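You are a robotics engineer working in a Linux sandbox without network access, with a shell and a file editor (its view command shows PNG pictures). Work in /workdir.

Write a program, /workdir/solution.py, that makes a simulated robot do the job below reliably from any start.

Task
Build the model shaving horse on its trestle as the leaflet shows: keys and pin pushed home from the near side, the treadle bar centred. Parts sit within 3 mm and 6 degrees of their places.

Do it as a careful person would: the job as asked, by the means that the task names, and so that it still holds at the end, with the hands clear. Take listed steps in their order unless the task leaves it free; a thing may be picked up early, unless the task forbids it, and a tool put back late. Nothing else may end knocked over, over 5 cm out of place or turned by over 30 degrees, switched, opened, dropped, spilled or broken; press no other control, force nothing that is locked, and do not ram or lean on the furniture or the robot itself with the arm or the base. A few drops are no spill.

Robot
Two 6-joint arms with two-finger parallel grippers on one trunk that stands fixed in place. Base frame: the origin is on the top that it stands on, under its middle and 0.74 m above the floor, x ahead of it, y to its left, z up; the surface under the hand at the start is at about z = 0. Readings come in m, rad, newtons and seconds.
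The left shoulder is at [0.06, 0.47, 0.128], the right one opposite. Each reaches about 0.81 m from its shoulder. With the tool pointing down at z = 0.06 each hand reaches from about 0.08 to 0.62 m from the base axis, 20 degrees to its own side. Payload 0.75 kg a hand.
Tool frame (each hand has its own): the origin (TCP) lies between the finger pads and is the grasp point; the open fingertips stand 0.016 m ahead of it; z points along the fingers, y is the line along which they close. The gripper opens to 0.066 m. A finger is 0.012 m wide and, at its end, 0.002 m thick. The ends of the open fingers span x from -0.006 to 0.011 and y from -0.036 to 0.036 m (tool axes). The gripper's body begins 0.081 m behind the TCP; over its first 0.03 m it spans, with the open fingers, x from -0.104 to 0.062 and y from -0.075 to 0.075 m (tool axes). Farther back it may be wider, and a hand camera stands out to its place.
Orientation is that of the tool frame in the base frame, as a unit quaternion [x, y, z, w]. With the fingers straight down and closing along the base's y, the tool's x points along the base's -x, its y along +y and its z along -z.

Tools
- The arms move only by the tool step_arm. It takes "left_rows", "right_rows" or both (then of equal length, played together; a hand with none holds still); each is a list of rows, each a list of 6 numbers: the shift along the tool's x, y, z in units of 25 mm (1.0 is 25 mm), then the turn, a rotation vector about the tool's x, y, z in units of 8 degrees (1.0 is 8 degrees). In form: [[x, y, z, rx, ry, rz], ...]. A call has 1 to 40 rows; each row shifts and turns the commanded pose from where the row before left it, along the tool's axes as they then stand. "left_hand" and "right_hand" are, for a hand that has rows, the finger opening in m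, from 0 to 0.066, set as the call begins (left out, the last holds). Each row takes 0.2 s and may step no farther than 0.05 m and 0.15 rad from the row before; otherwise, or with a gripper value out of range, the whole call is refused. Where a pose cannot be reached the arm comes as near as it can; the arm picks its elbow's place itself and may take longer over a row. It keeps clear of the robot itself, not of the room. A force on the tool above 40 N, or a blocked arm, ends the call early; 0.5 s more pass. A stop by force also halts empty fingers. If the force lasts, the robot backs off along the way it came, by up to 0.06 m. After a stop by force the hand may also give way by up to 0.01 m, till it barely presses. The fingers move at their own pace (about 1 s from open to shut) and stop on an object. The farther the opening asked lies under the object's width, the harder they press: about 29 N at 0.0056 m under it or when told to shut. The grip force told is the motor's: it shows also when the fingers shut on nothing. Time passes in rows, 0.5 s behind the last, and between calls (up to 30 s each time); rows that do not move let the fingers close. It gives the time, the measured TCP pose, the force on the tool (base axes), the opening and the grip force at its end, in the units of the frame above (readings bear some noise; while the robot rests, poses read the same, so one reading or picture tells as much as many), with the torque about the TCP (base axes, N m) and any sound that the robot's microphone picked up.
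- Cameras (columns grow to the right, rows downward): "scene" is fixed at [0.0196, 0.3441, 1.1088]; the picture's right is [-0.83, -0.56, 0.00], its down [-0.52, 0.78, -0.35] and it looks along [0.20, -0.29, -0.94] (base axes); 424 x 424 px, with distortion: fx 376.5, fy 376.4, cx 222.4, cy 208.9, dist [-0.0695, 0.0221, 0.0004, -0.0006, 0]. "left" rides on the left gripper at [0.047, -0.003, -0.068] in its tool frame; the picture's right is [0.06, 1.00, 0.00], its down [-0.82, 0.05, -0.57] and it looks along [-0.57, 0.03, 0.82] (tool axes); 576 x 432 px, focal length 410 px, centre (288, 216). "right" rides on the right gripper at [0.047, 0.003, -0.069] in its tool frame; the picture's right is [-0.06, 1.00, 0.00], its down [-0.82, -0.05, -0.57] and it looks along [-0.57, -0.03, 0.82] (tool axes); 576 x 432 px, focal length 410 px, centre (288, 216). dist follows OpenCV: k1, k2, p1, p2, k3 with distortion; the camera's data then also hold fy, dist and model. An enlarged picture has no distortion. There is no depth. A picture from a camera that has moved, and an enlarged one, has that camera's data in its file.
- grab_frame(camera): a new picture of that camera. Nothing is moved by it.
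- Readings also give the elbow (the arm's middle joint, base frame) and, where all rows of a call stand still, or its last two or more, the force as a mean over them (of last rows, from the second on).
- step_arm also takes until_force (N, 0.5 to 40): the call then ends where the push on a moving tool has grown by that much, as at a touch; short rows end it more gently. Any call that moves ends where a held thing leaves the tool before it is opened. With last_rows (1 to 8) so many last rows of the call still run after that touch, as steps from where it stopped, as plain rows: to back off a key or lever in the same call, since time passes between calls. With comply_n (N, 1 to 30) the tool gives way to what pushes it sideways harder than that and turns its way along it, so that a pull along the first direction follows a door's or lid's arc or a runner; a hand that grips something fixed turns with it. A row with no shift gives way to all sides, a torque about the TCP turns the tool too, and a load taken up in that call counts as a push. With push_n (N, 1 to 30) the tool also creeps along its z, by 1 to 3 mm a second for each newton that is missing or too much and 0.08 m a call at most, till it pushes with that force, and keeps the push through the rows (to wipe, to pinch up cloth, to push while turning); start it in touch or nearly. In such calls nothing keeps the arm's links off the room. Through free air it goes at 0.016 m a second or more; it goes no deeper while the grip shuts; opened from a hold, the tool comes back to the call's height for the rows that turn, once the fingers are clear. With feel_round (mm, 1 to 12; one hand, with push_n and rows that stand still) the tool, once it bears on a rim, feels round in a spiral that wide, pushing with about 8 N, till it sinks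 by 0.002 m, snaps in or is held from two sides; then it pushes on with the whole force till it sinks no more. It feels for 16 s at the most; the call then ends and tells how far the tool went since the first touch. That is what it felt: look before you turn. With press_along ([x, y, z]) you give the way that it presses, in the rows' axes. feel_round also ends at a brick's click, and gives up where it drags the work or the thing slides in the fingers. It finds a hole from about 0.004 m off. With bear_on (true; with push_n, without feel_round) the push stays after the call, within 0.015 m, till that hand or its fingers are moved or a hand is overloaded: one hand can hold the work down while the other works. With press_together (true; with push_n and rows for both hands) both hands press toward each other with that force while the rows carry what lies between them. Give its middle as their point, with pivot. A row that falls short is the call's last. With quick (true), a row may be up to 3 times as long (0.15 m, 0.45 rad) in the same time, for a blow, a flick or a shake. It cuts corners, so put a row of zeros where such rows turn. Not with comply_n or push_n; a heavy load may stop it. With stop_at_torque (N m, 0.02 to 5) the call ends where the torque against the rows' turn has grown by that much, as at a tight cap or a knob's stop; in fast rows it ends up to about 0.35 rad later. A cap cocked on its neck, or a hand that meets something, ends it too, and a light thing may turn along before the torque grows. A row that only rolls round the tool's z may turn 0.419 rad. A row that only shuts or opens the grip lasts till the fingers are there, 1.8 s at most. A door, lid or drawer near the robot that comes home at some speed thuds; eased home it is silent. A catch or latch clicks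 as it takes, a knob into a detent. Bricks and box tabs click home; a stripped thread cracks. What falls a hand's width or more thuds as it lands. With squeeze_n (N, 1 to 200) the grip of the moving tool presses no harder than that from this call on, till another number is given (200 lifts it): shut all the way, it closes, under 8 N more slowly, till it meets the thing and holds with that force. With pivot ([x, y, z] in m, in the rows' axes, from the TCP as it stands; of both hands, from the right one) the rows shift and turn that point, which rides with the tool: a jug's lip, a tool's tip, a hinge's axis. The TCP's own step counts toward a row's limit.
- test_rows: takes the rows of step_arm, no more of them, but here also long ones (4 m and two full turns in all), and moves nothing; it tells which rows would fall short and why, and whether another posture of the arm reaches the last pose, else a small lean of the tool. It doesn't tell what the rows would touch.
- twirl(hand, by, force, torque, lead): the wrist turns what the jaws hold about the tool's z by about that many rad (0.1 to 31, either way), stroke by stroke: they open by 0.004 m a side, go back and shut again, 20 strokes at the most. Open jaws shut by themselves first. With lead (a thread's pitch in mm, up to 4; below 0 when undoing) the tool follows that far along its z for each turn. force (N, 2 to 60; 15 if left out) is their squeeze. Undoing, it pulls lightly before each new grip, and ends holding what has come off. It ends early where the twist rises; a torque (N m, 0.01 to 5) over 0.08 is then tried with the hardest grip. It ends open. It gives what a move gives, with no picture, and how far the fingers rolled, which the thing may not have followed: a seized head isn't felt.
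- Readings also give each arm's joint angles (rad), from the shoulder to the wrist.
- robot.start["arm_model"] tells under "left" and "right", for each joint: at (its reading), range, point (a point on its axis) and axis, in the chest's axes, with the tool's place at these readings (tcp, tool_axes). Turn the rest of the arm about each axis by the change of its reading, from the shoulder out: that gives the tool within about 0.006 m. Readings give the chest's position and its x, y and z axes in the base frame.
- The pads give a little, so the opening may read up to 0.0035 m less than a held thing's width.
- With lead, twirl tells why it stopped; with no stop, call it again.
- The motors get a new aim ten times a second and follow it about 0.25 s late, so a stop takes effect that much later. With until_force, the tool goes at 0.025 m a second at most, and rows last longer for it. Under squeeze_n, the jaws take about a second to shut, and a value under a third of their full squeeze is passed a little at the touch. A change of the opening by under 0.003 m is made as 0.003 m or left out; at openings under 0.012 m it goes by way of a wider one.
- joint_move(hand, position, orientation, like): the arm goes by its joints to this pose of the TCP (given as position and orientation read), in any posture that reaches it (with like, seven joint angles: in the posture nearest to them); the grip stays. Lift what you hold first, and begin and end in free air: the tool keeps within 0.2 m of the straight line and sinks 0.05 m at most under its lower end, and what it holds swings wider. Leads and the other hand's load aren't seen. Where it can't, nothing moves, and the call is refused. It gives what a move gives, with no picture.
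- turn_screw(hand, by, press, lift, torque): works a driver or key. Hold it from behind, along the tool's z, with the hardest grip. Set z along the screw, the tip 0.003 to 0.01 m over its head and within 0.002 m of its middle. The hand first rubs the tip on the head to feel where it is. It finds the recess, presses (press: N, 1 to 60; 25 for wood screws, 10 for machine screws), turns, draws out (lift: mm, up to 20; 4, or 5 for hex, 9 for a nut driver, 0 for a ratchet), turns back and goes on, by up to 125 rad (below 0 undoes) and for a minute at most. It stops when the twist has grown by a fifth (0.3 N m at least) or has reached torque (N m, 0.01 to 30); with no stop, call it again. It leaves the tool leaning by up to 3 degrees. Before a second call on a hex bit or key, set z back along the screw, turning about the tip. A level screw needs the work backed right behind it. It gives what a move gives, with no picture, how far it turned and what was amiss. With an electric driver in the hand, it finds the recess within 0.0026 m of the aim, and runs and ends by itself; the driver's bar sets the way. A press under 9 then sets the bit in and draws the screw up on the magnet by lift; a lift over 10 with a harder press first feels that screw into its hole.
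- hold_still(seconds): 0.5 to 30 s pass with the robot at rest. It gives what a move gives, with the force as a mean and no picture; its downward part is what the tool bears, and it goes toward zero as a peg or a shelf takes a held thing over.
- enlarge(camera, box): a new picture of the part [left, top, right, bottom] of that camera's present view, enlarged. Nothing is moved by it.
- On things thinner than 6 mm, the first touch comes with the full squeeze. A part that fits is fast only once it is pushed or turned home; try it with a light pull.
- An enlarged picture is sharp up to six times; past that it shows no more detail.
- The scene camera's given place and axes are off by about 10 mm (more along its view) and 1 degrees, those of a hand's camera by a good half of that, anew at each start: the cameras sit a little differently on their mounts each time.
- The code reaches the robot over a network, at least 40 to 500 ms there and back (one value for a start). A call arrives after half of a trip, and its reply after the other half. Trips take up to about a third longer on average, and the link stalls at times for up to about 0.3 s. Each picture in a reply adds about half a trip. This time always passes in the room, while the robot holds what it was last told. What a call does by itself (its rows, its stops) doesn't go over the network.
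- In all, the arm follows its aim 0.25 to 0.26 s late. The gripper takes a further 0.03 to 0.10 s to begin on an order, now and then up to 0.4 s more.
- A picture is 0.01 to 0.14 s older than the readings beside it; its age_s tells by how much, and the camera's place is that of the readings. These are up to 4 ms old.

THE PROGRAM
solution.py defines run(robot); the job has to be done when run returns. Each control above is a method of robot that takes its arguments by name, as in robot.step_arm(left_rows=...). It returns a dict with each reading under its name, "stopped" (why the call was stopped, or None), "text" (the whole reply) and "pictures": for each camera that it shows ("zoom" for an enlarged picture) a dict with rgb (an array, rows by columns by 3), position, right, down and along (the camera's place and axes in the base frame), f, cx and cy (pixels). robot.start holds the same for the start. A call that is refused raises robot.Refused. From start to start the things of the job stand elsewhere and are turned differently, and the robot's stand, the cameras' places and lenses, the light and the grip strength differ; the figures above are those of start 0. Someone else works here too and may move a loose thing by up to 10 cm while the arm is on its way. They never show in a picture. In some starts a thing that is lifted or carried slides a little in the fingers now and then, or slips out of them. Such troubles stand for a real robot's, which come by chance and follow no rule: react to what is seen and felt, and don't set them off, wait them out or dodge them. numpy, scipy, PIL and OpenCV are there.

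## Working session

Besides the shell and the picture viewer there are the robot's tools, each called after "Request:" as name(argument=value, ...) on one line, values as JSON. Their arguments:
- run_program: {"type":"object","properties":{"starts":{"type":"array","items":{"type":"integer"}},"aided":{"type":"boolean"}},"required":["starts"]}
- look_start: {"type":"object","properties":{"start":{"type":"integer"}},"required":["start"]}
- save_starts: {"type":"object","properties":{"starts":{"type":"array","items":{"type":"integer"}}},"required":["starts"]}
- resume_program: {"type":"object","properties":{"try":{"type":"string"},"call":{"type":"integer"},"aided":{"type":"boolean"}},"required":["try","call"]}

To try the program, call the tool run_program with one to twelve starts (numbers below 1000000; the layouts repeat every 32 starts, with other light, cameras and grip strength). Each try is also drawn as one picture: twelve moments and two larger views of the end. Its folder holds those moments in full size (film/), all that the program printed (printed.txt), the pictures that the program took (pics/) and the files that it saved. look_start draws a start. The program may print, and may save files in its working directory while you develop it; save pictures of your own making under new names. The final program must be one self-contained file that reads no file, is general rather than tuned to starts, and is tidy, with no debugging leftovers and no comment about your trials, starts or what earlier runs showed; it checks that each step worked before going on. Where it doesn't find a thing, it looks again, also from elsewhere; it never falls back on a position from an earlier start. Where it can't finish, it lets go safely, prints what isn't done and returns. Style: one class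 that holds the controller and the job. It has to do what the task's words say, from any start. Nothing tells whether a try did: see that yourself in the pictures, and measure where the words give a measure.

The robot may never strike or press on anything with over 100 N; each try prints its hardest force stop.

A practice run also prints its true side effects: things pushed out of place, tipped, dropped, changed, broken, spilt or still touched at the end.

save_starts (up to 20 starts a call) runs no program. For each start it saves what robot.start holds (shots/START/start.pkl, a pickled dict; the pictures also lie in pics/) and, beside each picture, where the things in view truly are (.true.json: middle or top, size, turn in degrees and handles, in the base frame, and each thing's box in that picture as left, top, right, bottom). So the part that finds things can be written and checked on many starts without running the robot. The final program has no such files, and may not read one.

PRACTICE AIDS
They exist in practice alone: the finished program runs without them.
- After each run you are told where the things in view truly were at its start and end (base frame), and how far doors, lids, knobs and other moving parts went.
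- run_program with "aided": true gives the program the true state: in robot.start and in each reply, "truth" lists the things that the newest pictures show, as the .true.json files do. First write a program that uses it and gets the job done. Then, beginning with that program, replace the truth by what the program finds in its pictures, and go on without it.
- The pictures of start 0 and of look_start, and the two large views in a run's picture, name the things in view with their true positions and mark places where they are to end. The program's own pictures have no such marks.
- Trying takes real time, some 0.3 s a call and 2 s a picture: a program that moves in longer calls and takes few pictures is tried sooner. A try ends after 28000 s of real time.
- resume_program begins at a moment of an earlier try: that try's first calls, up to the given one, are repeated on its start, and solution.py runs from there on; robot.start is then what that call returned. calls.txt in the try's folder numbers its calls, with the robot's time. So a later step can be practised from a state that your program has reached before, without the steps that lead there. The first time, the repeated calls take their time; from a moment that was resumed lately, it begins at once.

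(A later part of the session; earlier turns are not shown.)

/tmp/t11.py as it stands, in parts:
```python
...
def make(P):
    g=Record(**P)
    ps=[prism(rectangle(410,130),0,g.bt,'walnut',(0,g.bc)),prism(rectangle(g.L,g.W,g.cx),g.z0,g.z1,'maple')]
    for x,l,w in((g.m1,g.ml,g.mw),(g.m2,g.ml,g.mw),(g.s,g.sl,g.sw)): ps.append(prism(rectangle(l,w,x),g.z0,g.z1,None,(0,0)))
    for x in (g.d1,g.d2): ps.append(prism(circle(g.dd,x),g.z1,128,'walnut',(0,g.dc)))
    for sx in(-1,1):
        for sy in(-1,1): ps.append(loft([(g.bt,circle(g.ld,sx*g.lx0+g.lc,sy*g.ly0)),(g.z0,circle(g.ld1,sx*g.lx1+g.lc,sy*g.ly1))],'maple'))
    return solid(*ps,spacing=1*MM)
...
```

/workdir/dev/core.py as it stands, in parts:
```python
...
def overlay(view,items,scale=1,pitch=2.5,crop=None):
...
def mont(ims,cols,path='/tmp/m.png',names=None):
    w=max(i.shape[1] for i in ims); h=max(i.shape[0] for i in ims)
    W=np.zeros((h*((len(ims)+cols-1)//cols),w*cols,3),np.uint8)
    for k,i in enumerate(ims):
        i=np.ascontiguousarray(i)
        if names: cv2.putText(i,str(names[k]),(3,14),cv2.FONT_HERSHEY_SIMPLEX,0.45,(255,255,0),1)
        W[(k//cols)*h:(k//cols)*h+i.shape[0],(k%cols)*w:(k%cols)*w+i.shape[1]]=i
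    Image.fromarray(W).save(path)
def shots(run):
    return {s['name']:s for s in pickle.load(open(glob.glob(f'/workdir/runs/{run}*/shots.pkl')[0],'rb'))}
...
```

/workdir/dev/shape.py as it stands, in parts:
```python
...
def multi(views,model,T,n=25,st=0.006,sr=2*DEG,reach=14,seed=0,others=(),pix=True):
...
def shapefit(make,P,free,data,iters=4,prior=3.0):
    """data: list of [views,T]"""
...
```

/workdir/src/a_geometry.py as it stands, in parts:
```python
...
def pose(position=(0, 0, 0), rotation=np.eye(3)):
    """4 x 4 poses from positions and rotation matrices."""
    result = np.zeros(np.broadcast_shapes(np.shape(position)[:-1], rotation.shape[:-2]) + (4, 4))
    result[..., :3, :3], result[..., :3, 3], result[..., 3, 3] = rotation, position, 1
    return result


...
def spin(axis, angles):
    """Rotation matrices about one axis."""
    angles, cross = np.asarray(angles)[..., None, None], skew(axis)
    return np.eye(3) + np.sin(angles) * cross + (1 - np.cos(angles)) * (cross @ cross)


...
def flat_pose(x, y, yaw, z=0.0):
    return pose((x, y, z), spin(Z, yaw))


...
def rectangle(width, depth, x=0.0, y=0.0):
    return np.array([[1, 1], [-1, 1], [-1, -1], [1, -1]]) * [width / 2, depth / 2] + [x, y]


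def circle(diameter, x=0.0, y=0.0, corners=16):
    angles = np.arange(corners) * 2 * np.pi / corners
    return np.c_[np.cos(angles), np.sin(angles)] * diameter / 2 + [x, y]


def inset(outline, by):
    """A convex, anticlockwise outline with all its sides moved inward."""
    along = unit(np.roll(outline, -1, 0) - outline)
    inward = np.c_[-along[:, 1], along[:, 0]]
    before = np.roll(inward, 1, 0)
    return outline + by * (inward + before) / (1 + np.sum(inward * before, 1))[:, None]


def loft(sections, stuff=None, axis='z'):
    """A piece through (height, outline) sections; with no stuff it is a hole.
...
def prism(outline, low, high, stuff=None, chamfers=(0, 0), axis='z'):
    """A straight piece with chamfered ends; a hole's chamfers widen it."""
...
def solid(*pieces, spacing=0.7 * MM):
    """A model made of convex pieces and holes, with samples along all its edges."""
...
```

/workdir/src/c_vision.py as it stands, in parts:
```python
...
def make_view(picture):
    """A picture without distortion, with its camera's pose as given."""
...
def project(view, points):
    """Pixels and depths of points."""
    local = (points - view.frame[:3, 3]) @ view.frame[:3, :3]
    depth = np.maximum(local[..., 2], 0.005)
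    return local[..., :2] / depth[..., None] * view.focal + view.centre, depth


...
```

View /tmp/m.png

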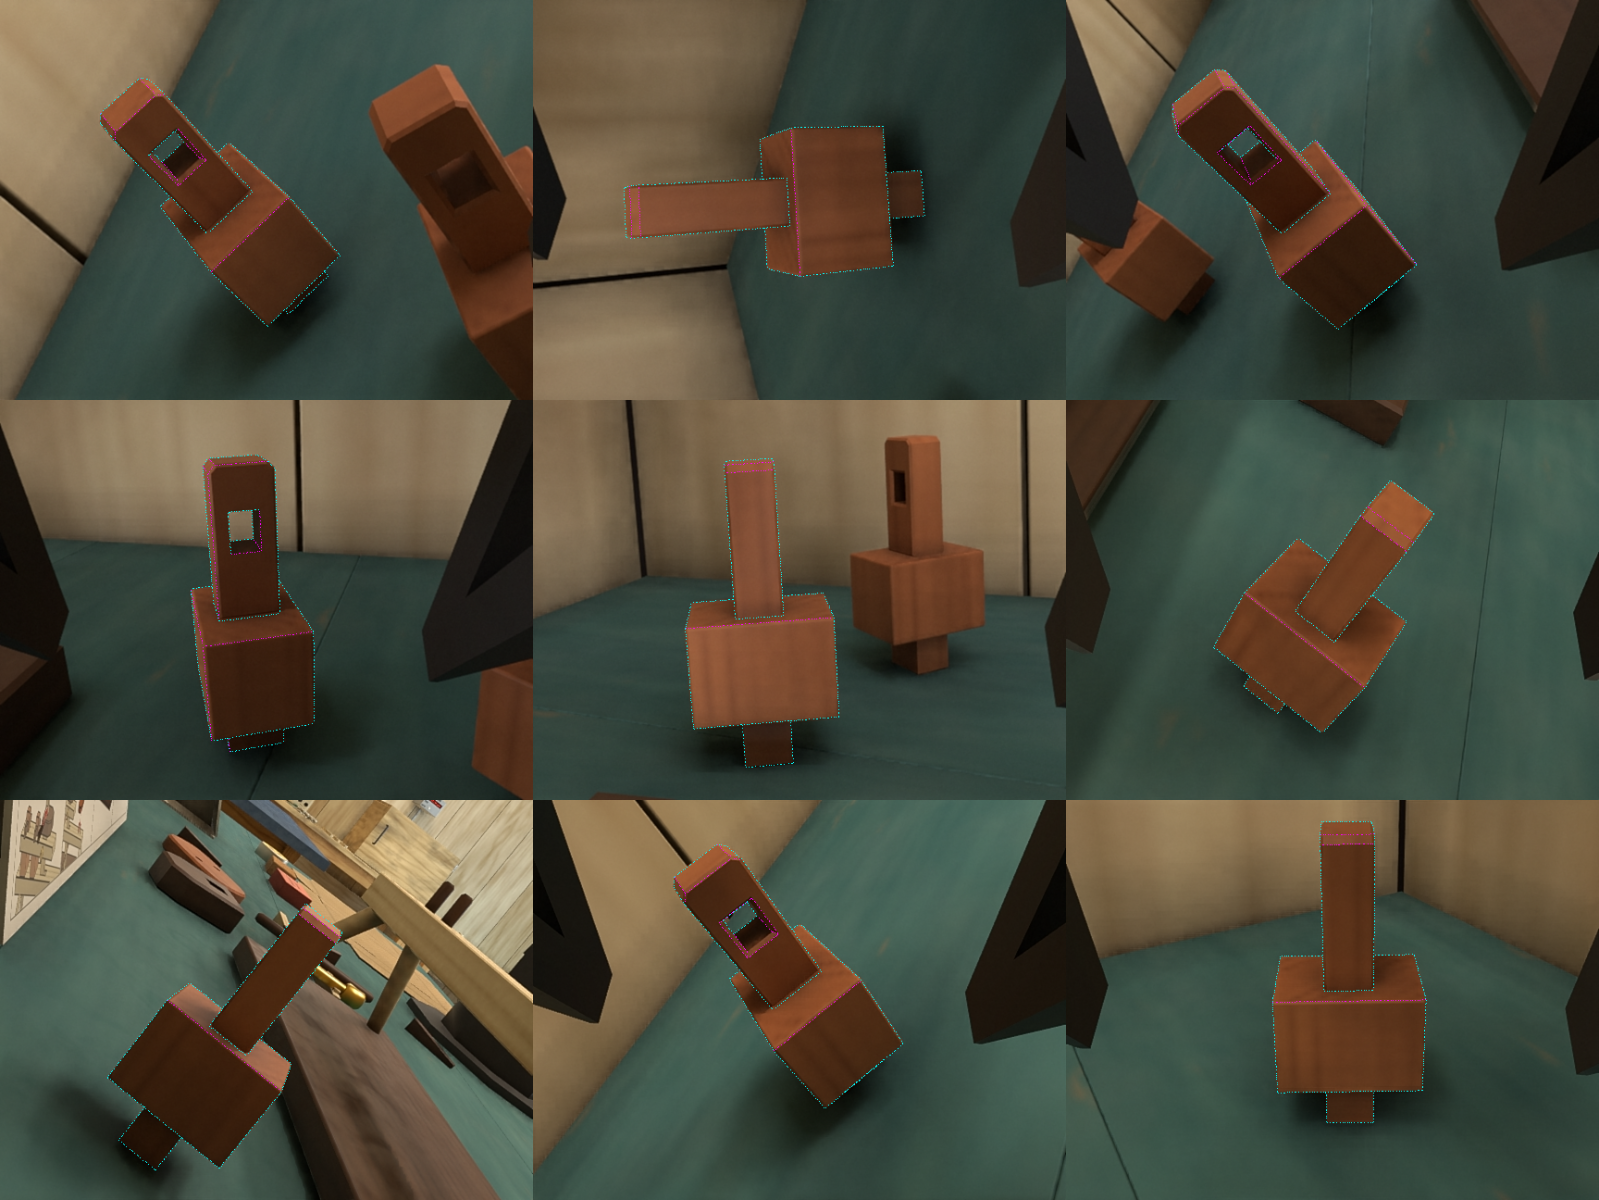

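```bash
cd /workdir/dev && cat > /tmp/fit2.py <<'E'
import sys; sys.path.insert(0,'/workdir/dev')
from shape import *
def csk(o,hw,c,d): return loft([(-hw,inset(o,-c)),(-hw+d,o),(hw,o)],None,'y')
def lever(P):
    return solid(prism(rectangle(26,14),0,P['zs'],'x'),loft([(P['zs'],rectangle(P['tw'],14)),(193,rectangle(P['tw'],14)),(195,rectangle(P['tw']-4,14))],'x'),
      csk(rectangle(P['kw'],P['kh'],0,P['kz']),7,P['kc'],1.3),csk(circle(P['pd'],0,P['pz']),7,P['pc'],1.5),csk(circle(P['bd'],0,P['bz']),7,P['bc'],1.5),spacing=0.4*MM)
P=dict(zs=148.6,tw=18,kw=8.7,kh=12,kz=176.4,kc=1,pd=8.4,pz=127.3,pc=1.2,bd=9.4,bz=23,bc=1.2)
data=[];ims=[]
for r in('013_start9','013_start3'):
    S=shots(r)
    for n in S:
        if n[:5]=='lever':
            s=S[n]; v=make_view(s['pic'])
            t=[t for t in s['truth'] if 'lever' in t['name']][0]
            b=[t for t in S['block_0']['truth'] if 'block' in t['name']][0]
            blk=[(solid(prism(rectangle(180,70),0,24,'x')),flat_pose(*b['centre'][:2],b['yaw']*DEG))]
            T,sh=multi([v],lever(P),flat_pose(*t['centre'][:2],t['yaw']*DEG,0.008),n=40,reach=30)
            print(r,n,round(sh,2),v.size,v.focal)
            data.append([[v],T])
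pickle.dump(data,open('/tmp/lever.pkl','wb'))
mont([cv2.resize(overlay(d[0][0],[(lever(P),d[1])])[::-1,::-1],(400,300)) for d in data],4)
E
timeout 500 python3 /tmp/fit2.py
```

```text
013_start9 lever_0_0.035 0.67 [576 432] 1189.5
013_start9 lever_0_0.135 0.71 [576 432] 952.9
013_start9 lever_0_0.18 0.71 [576 432] 963.3
013_start9 lever_1_0.035 0.68 [576 432] 764.0
013_start9 lever_1_0.135 0.75 [576 432] 757.4
013_start9 lever_1_0.18 0.71 [576 432] 747.9
013_start3 lever_0_0.035 0.74 [576 432] 956.8
013_start3 lever_0_0.135 0.74 [576 432] 960.7
013_start3 lever_0_0.18 0.69 [576 432] 956.8
013_start3 lever_1_0.035 0.82 [576 432] 769.8
```

View /tmp/m.png

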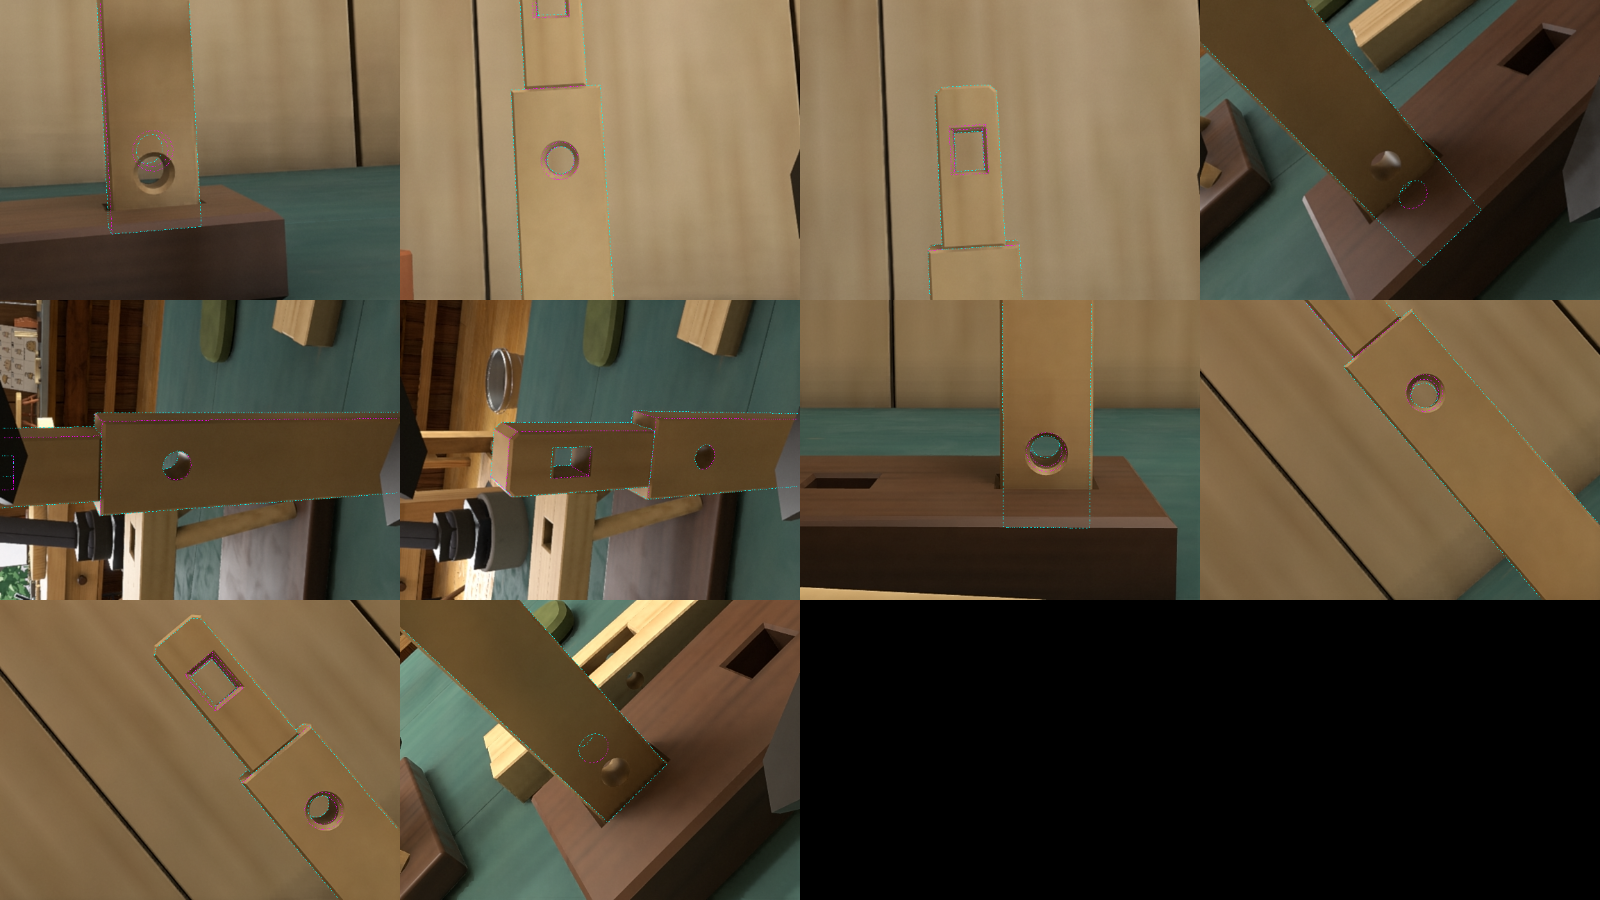

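```bash
cd /workdir/dev && cat > /tmp/fit3.py <<'E'
import sys; sys.path.insert(0,'/workdir/dev')
from shape import *
exec(open('/tmp/fit2.py').read().split('data=[]')[0])
data=pickle.load(open('/tmp/lever.pkl','rb'))
data=[data[i] for i in(1,2,4,5,7,8,6)]
P=shapefit(lever,P,[k for k in P if k!='bz'],data,iters=6,prior=1.5)
def get(names,tname,make,P,init,n=25):
    data=[]
    for r in('013_start9','013_start3'):
        S=shots(r)
        for nm in S:
            if nm.split('_')[0] in names:
                s=S[nm]; v=make_view(s['pic'])
                ts=[t for t in s['truth'] if tname in t['name'] and 'size' in t]
                if not ts: continue
                t=min(ts,key=lambda t:np.linalg.norm(project(v,np.array(t['centre']))[0]-v.size/2))
                T,sh=multi([v],make(P),init(t),n=n,reach=30)
                print(r,nm,round(sh,2),end='; ')
                if sh>0.6: data.append([[v],T])
    print(); return data
def pin(P):
    c=lambda d:circle(d,corners=20)
    L=36.5
    return solid(loft([(-L,c(14-2*P['hc'])),(-L+P['hcl'],c(14)),(-L+P['hl'],c(14))],'x','y'),loft([(-L+P['hl'],c(P['d'])),(L-P['tl'],c(P['d'])),(L,c(P['td']))],'x','y'),spacing=0.4*MM)
Pp=dict(hc=1.2,hcl=2,hl=18,d=8,tl=7,td=4)
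dp=get(['pin'],'pivot',pin,Pp,lambda t:flat_pose(*t['centre'][:2],t['yaw']*DEG,t['centre'][2]))
Pp=shapefit(pin,Pp,list(Pp),dp,iters=8,prior=2)
def key(P):
    return solid(loft([(-28,rectangle(P['w'],P['h0'])),(28,rectangle(P['w'],P['h1']))],'x','y'),spacing=0.4*MM)
Pk=dict(w=8,h0=15,h1=5)
dk=get(['key0'],'key',key,Pk,lambda t:flat_pose(*t['centre'][:2],t['yaw']*DEG,t['centre'][2])@pose(rotation=spin(X,-5*DEG)))
Pk=shapefit(key,Pk,list(Pk),dk,iters=6,prior=2)
mont([cv2.resize(overlay(d[0][0],[(pin(Pp),d[1])])[::-1,::-1],(400,300)) for d in dp]+[cv2.resize(overlay(d[0][0],[(key(Pk),d[1])])[::-1,::-1],(400,300)) for d in dk],4)
E
timeout 550 python3 /tmp/fit3.py
```

```text
zs=148.75(0.05)  tw=17.78(0.02)  kw=8.54(0.04)  kh=12.04(0.05)  kz=176.33(0.04)  kc=0.50(0.03)  pd=8.34(0.03)  pz=127.51(0.06)  pc=1.47(0.03)  bd=9.86(0.12)  bc=0.51(0.07)
013_start9 pin_0 0.46; 013_start9 pin_1 0.56; 013_start9 pin_2 0.38; 013_start9 pin_3 0.36; 013_start9 pin_4 0.8; 013_start3 pin_0 0.39; 013_start3 pin_1 0.75; 013_start3 pin_2 0.79; 013_start3 pin_3 0.73; 013_start3 pin_4 0.81; 
hc=1.37(0.03)  hcl=2.20(0.11)  hl=16.97(0.06)  d=7.81(0.02)  tl=6.32(0.17)  td=3.34(0.15)
013_start9 key0_0 0.72; 013_start9 key0_1 0.37; 013_start9 key0_2 0.91; 013_start9 key0_3 0.3; 013_start9 key0_4 0.85; 013_start3 key0_0 0.89; 013_start3 key0_1 0.85; 013_start3 key0_2 0.91; 013_start3 key0_3 0.88; 013_start3 key0_4 0.84; 
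w=7.78(0.02)  h0=14.42(0.06)  h1=4.76(0.05)
```

View /tmp/m.png

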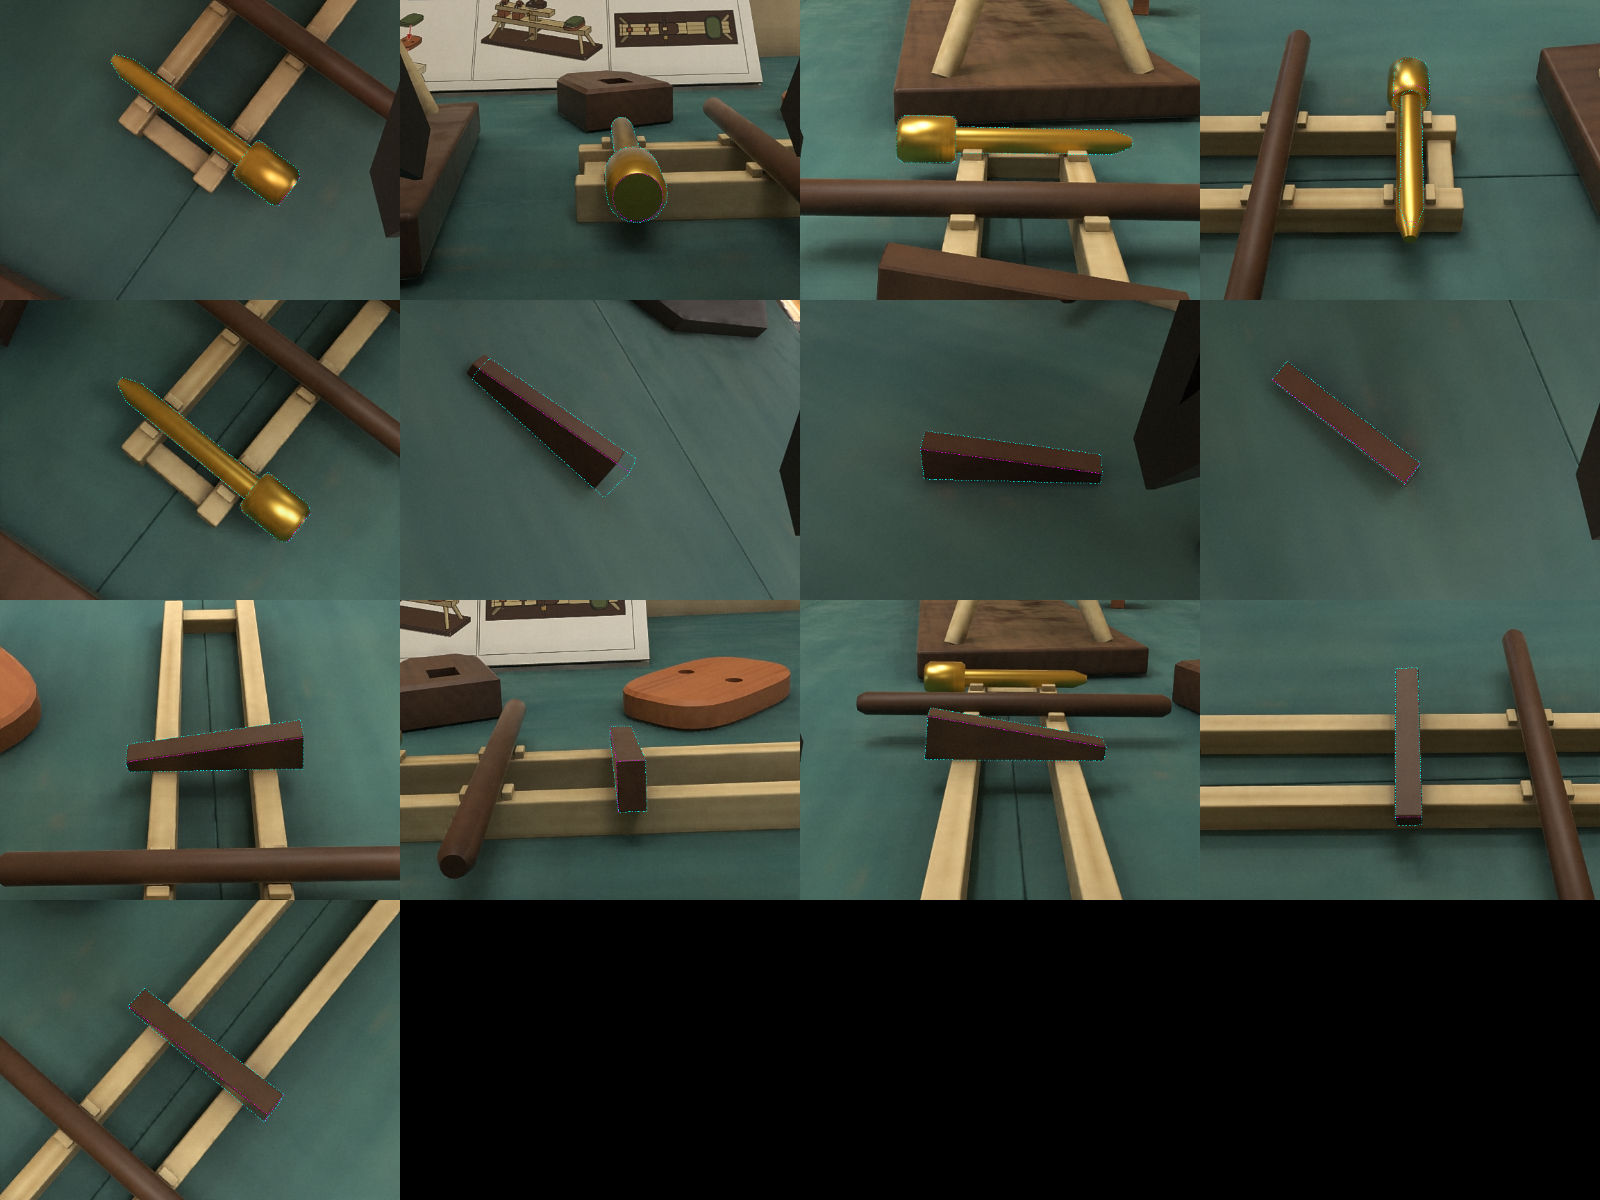

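```bash
cd /workdir/dev && cat > /tmp/a.py <<'E'
import sys; sys.path.insert(0,'/workdir/dev')
from core import *
ims=[];names=[]
for r in('013_start9','013_start3'):
    S=shots(r)
    for n in S:
        if n.split('_')[0] in('bridge','block','tres'):
            ims.append(cv2.resize(np.asarray(S[n]['pic']['rgb'])[::-1,::-1],(400,300),interpolation=cv2.INTER_AREA)); names.append(r[-1]+n)
mont(ims[:20],4,names=names)
E
timeout 100 python3 /tmp/a.py
```

```text
(no output)
```

View /tmp/m.png

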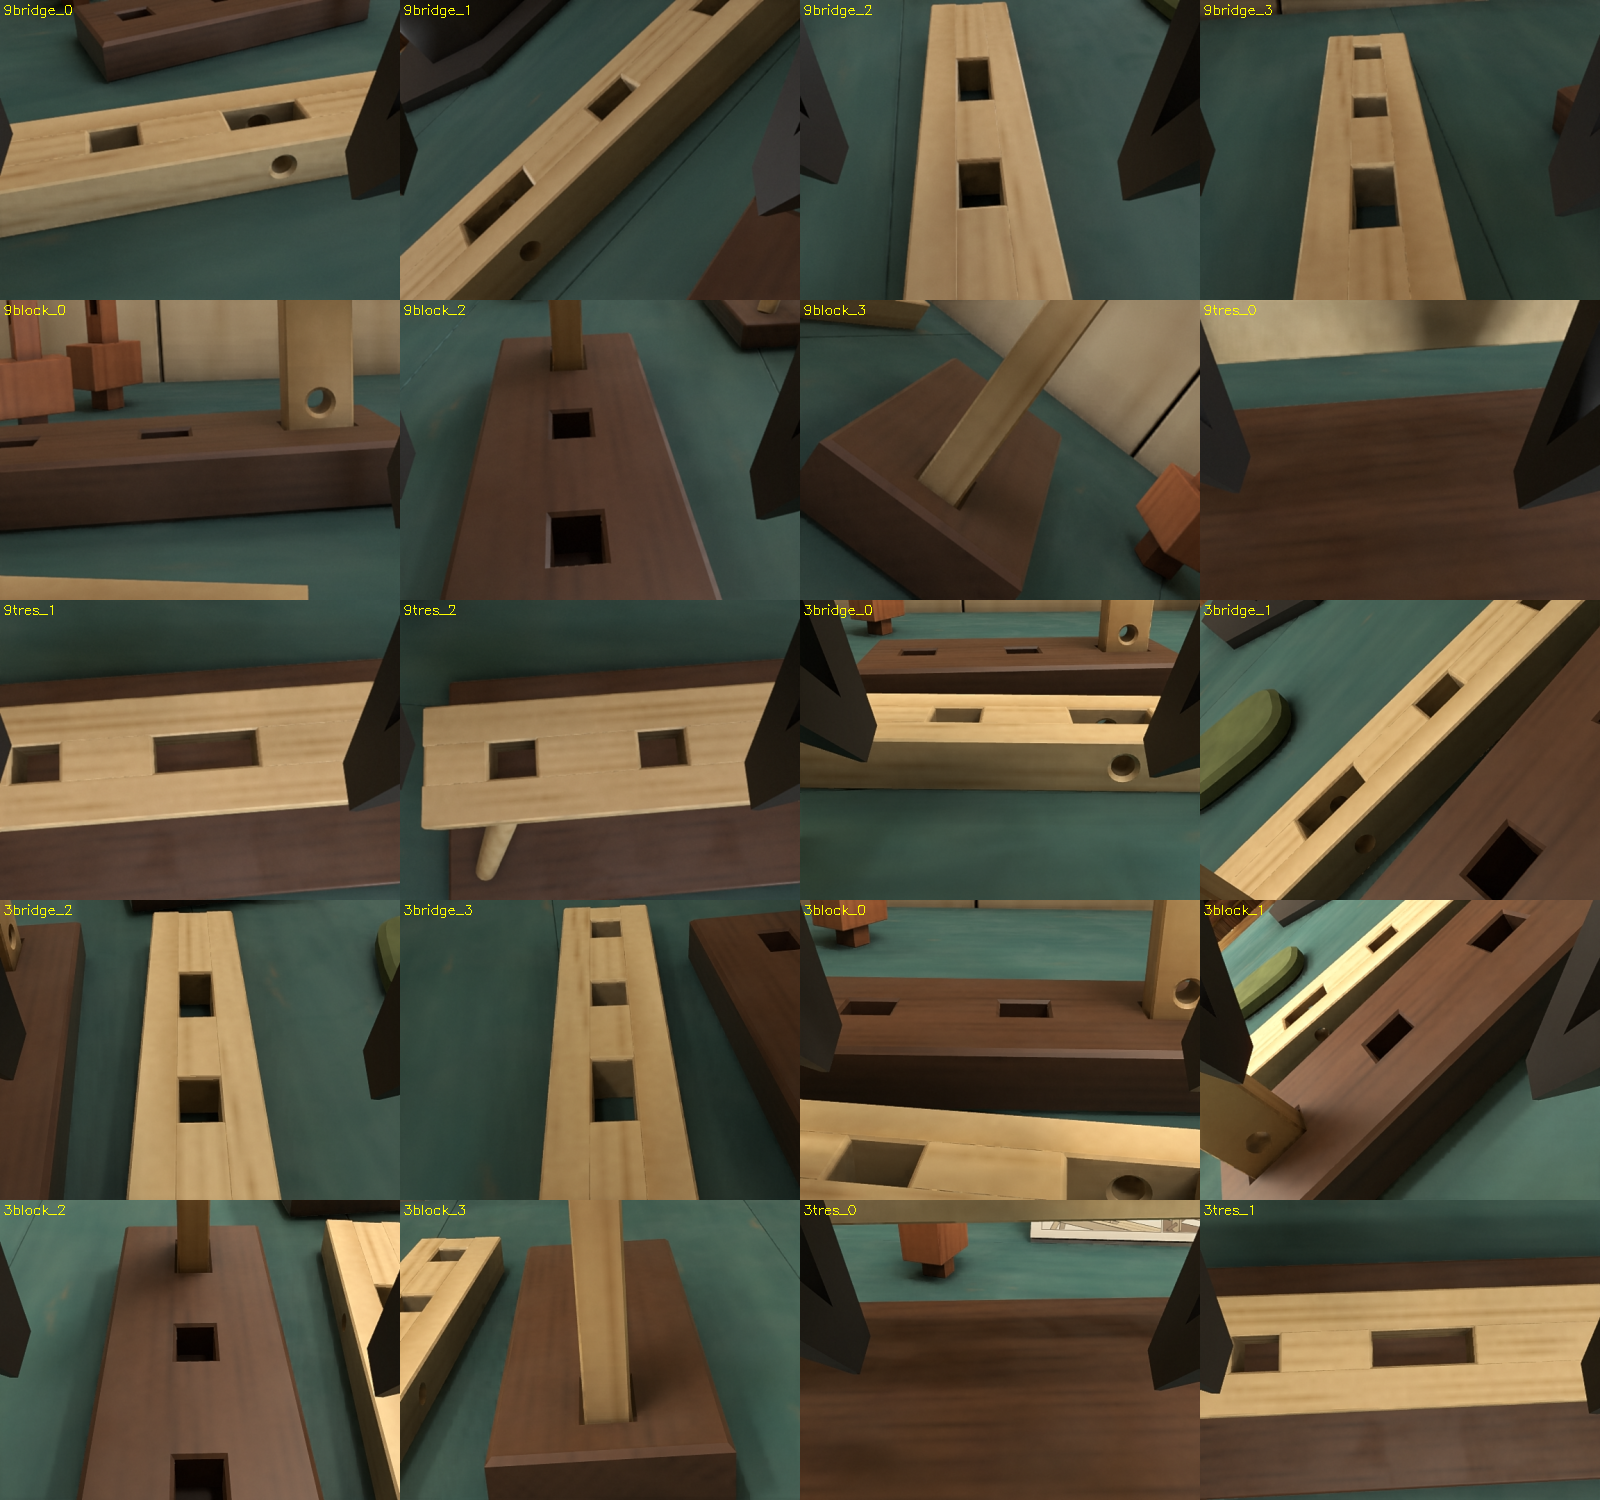

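```bash
cd /workdir/dev && cat > /tmp/fit4.py <<'E'
import sys; sys.path.insert(0,'/workdir/dev')
from shape import *
def csk(o,hw,c,d): return loft([(-hw,inset(o,-c)),(-hw+d,o),(hw,o)],None,'y')
def get(names,tname,make,P,init,n=25,runs=('013_start9','013_start3'),thr=0.6,first=True):
    data=[]
    for r in runs:
        S=shots(r)
        for nm in S:
            if any(nm.startswith(x) for x in names):
                s=S[nm]; v=make_view(s['pic'])
                ts=[t for t in (s['truth'] or []) if tname in t['name'] and 'size' in t]
                if not ts: continue
                t=min(ts,key=lambda t:np.linalg.norm(project(v,np.array(t['centre']))[0]-v.size/2))
                T,sh=multi([v],make(P),init(t),n=n,reach=30)
                print(r,nm,round(sh,2),end='; ')
                if sh>thr: data.append([[v],T])
    print(); return data
flat=lambda t:flat_pose(*t['centre'][:2],t['yaw']*DEG,0)
def bridge(P):
    return solid(prism(rectangle(220,P['W']),0,P['H'],'x'),*[prism(rectangle(l,P['hw'],x),0,P['H']) for x,l in((P['x1'],P['hl']),(P['x2'],P['hl']),(P['x3'],P['sl']))],
       loft([(-P['W']/2,circle(P['pd']+2*P['pc'],P['px'],P['pz'])),(-P['W']/2+1.5,circle(P['pd'],P['px'],P['pz'])),(-P['hw']/2,circle(P['pd'],P['px'],P['pz']))],None,'y'),
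       prism(circle(P['pd'],P['px'],P['pz']),P['hw']/2,P['W']/2,None,axis='y'),spacing=0.5*MM)
if __name__=='__main__':
  P=dict(W=44,H=20,hw=14.5,x1=-85,x2=-25,x3=35,hl=18.6,sl=31,pd=8.4,pc=1.4,px=35,pz=11)
  d=get(['bridge'],'bridge',bridge,P,flat,runs=('013_start9','013_start3','006_start9','007_start9'),n=40)
  pickle.dump(d,open('/tmp/bridge.pkl','wb'))
  mont([cv2.resize(overlay(x[0][0],[(bridge(P),x[1])])[::-1,::-1],(400,300)) for x in d],4)
E
timeout 550 python3 /tmp/fit4.py
```

```text
013_start9 bridge_0 0.79; 013_start9 bridge_1 0.84; 013_start9 bridge_2 0.87; 013_start9 bridge_3 0.85; 013_start3 bridge_0 0.72; 013_start3 bridge_1 0.72; 013_start3 bridge_2 0.87; 013_start3 bridge_3 0.86; 006_start9 bridge0 0.72; 006_start9 bridge0z 0.7; 006_start9 bridge1 0.66; 006_start9 bridge1z 0.66; 
```

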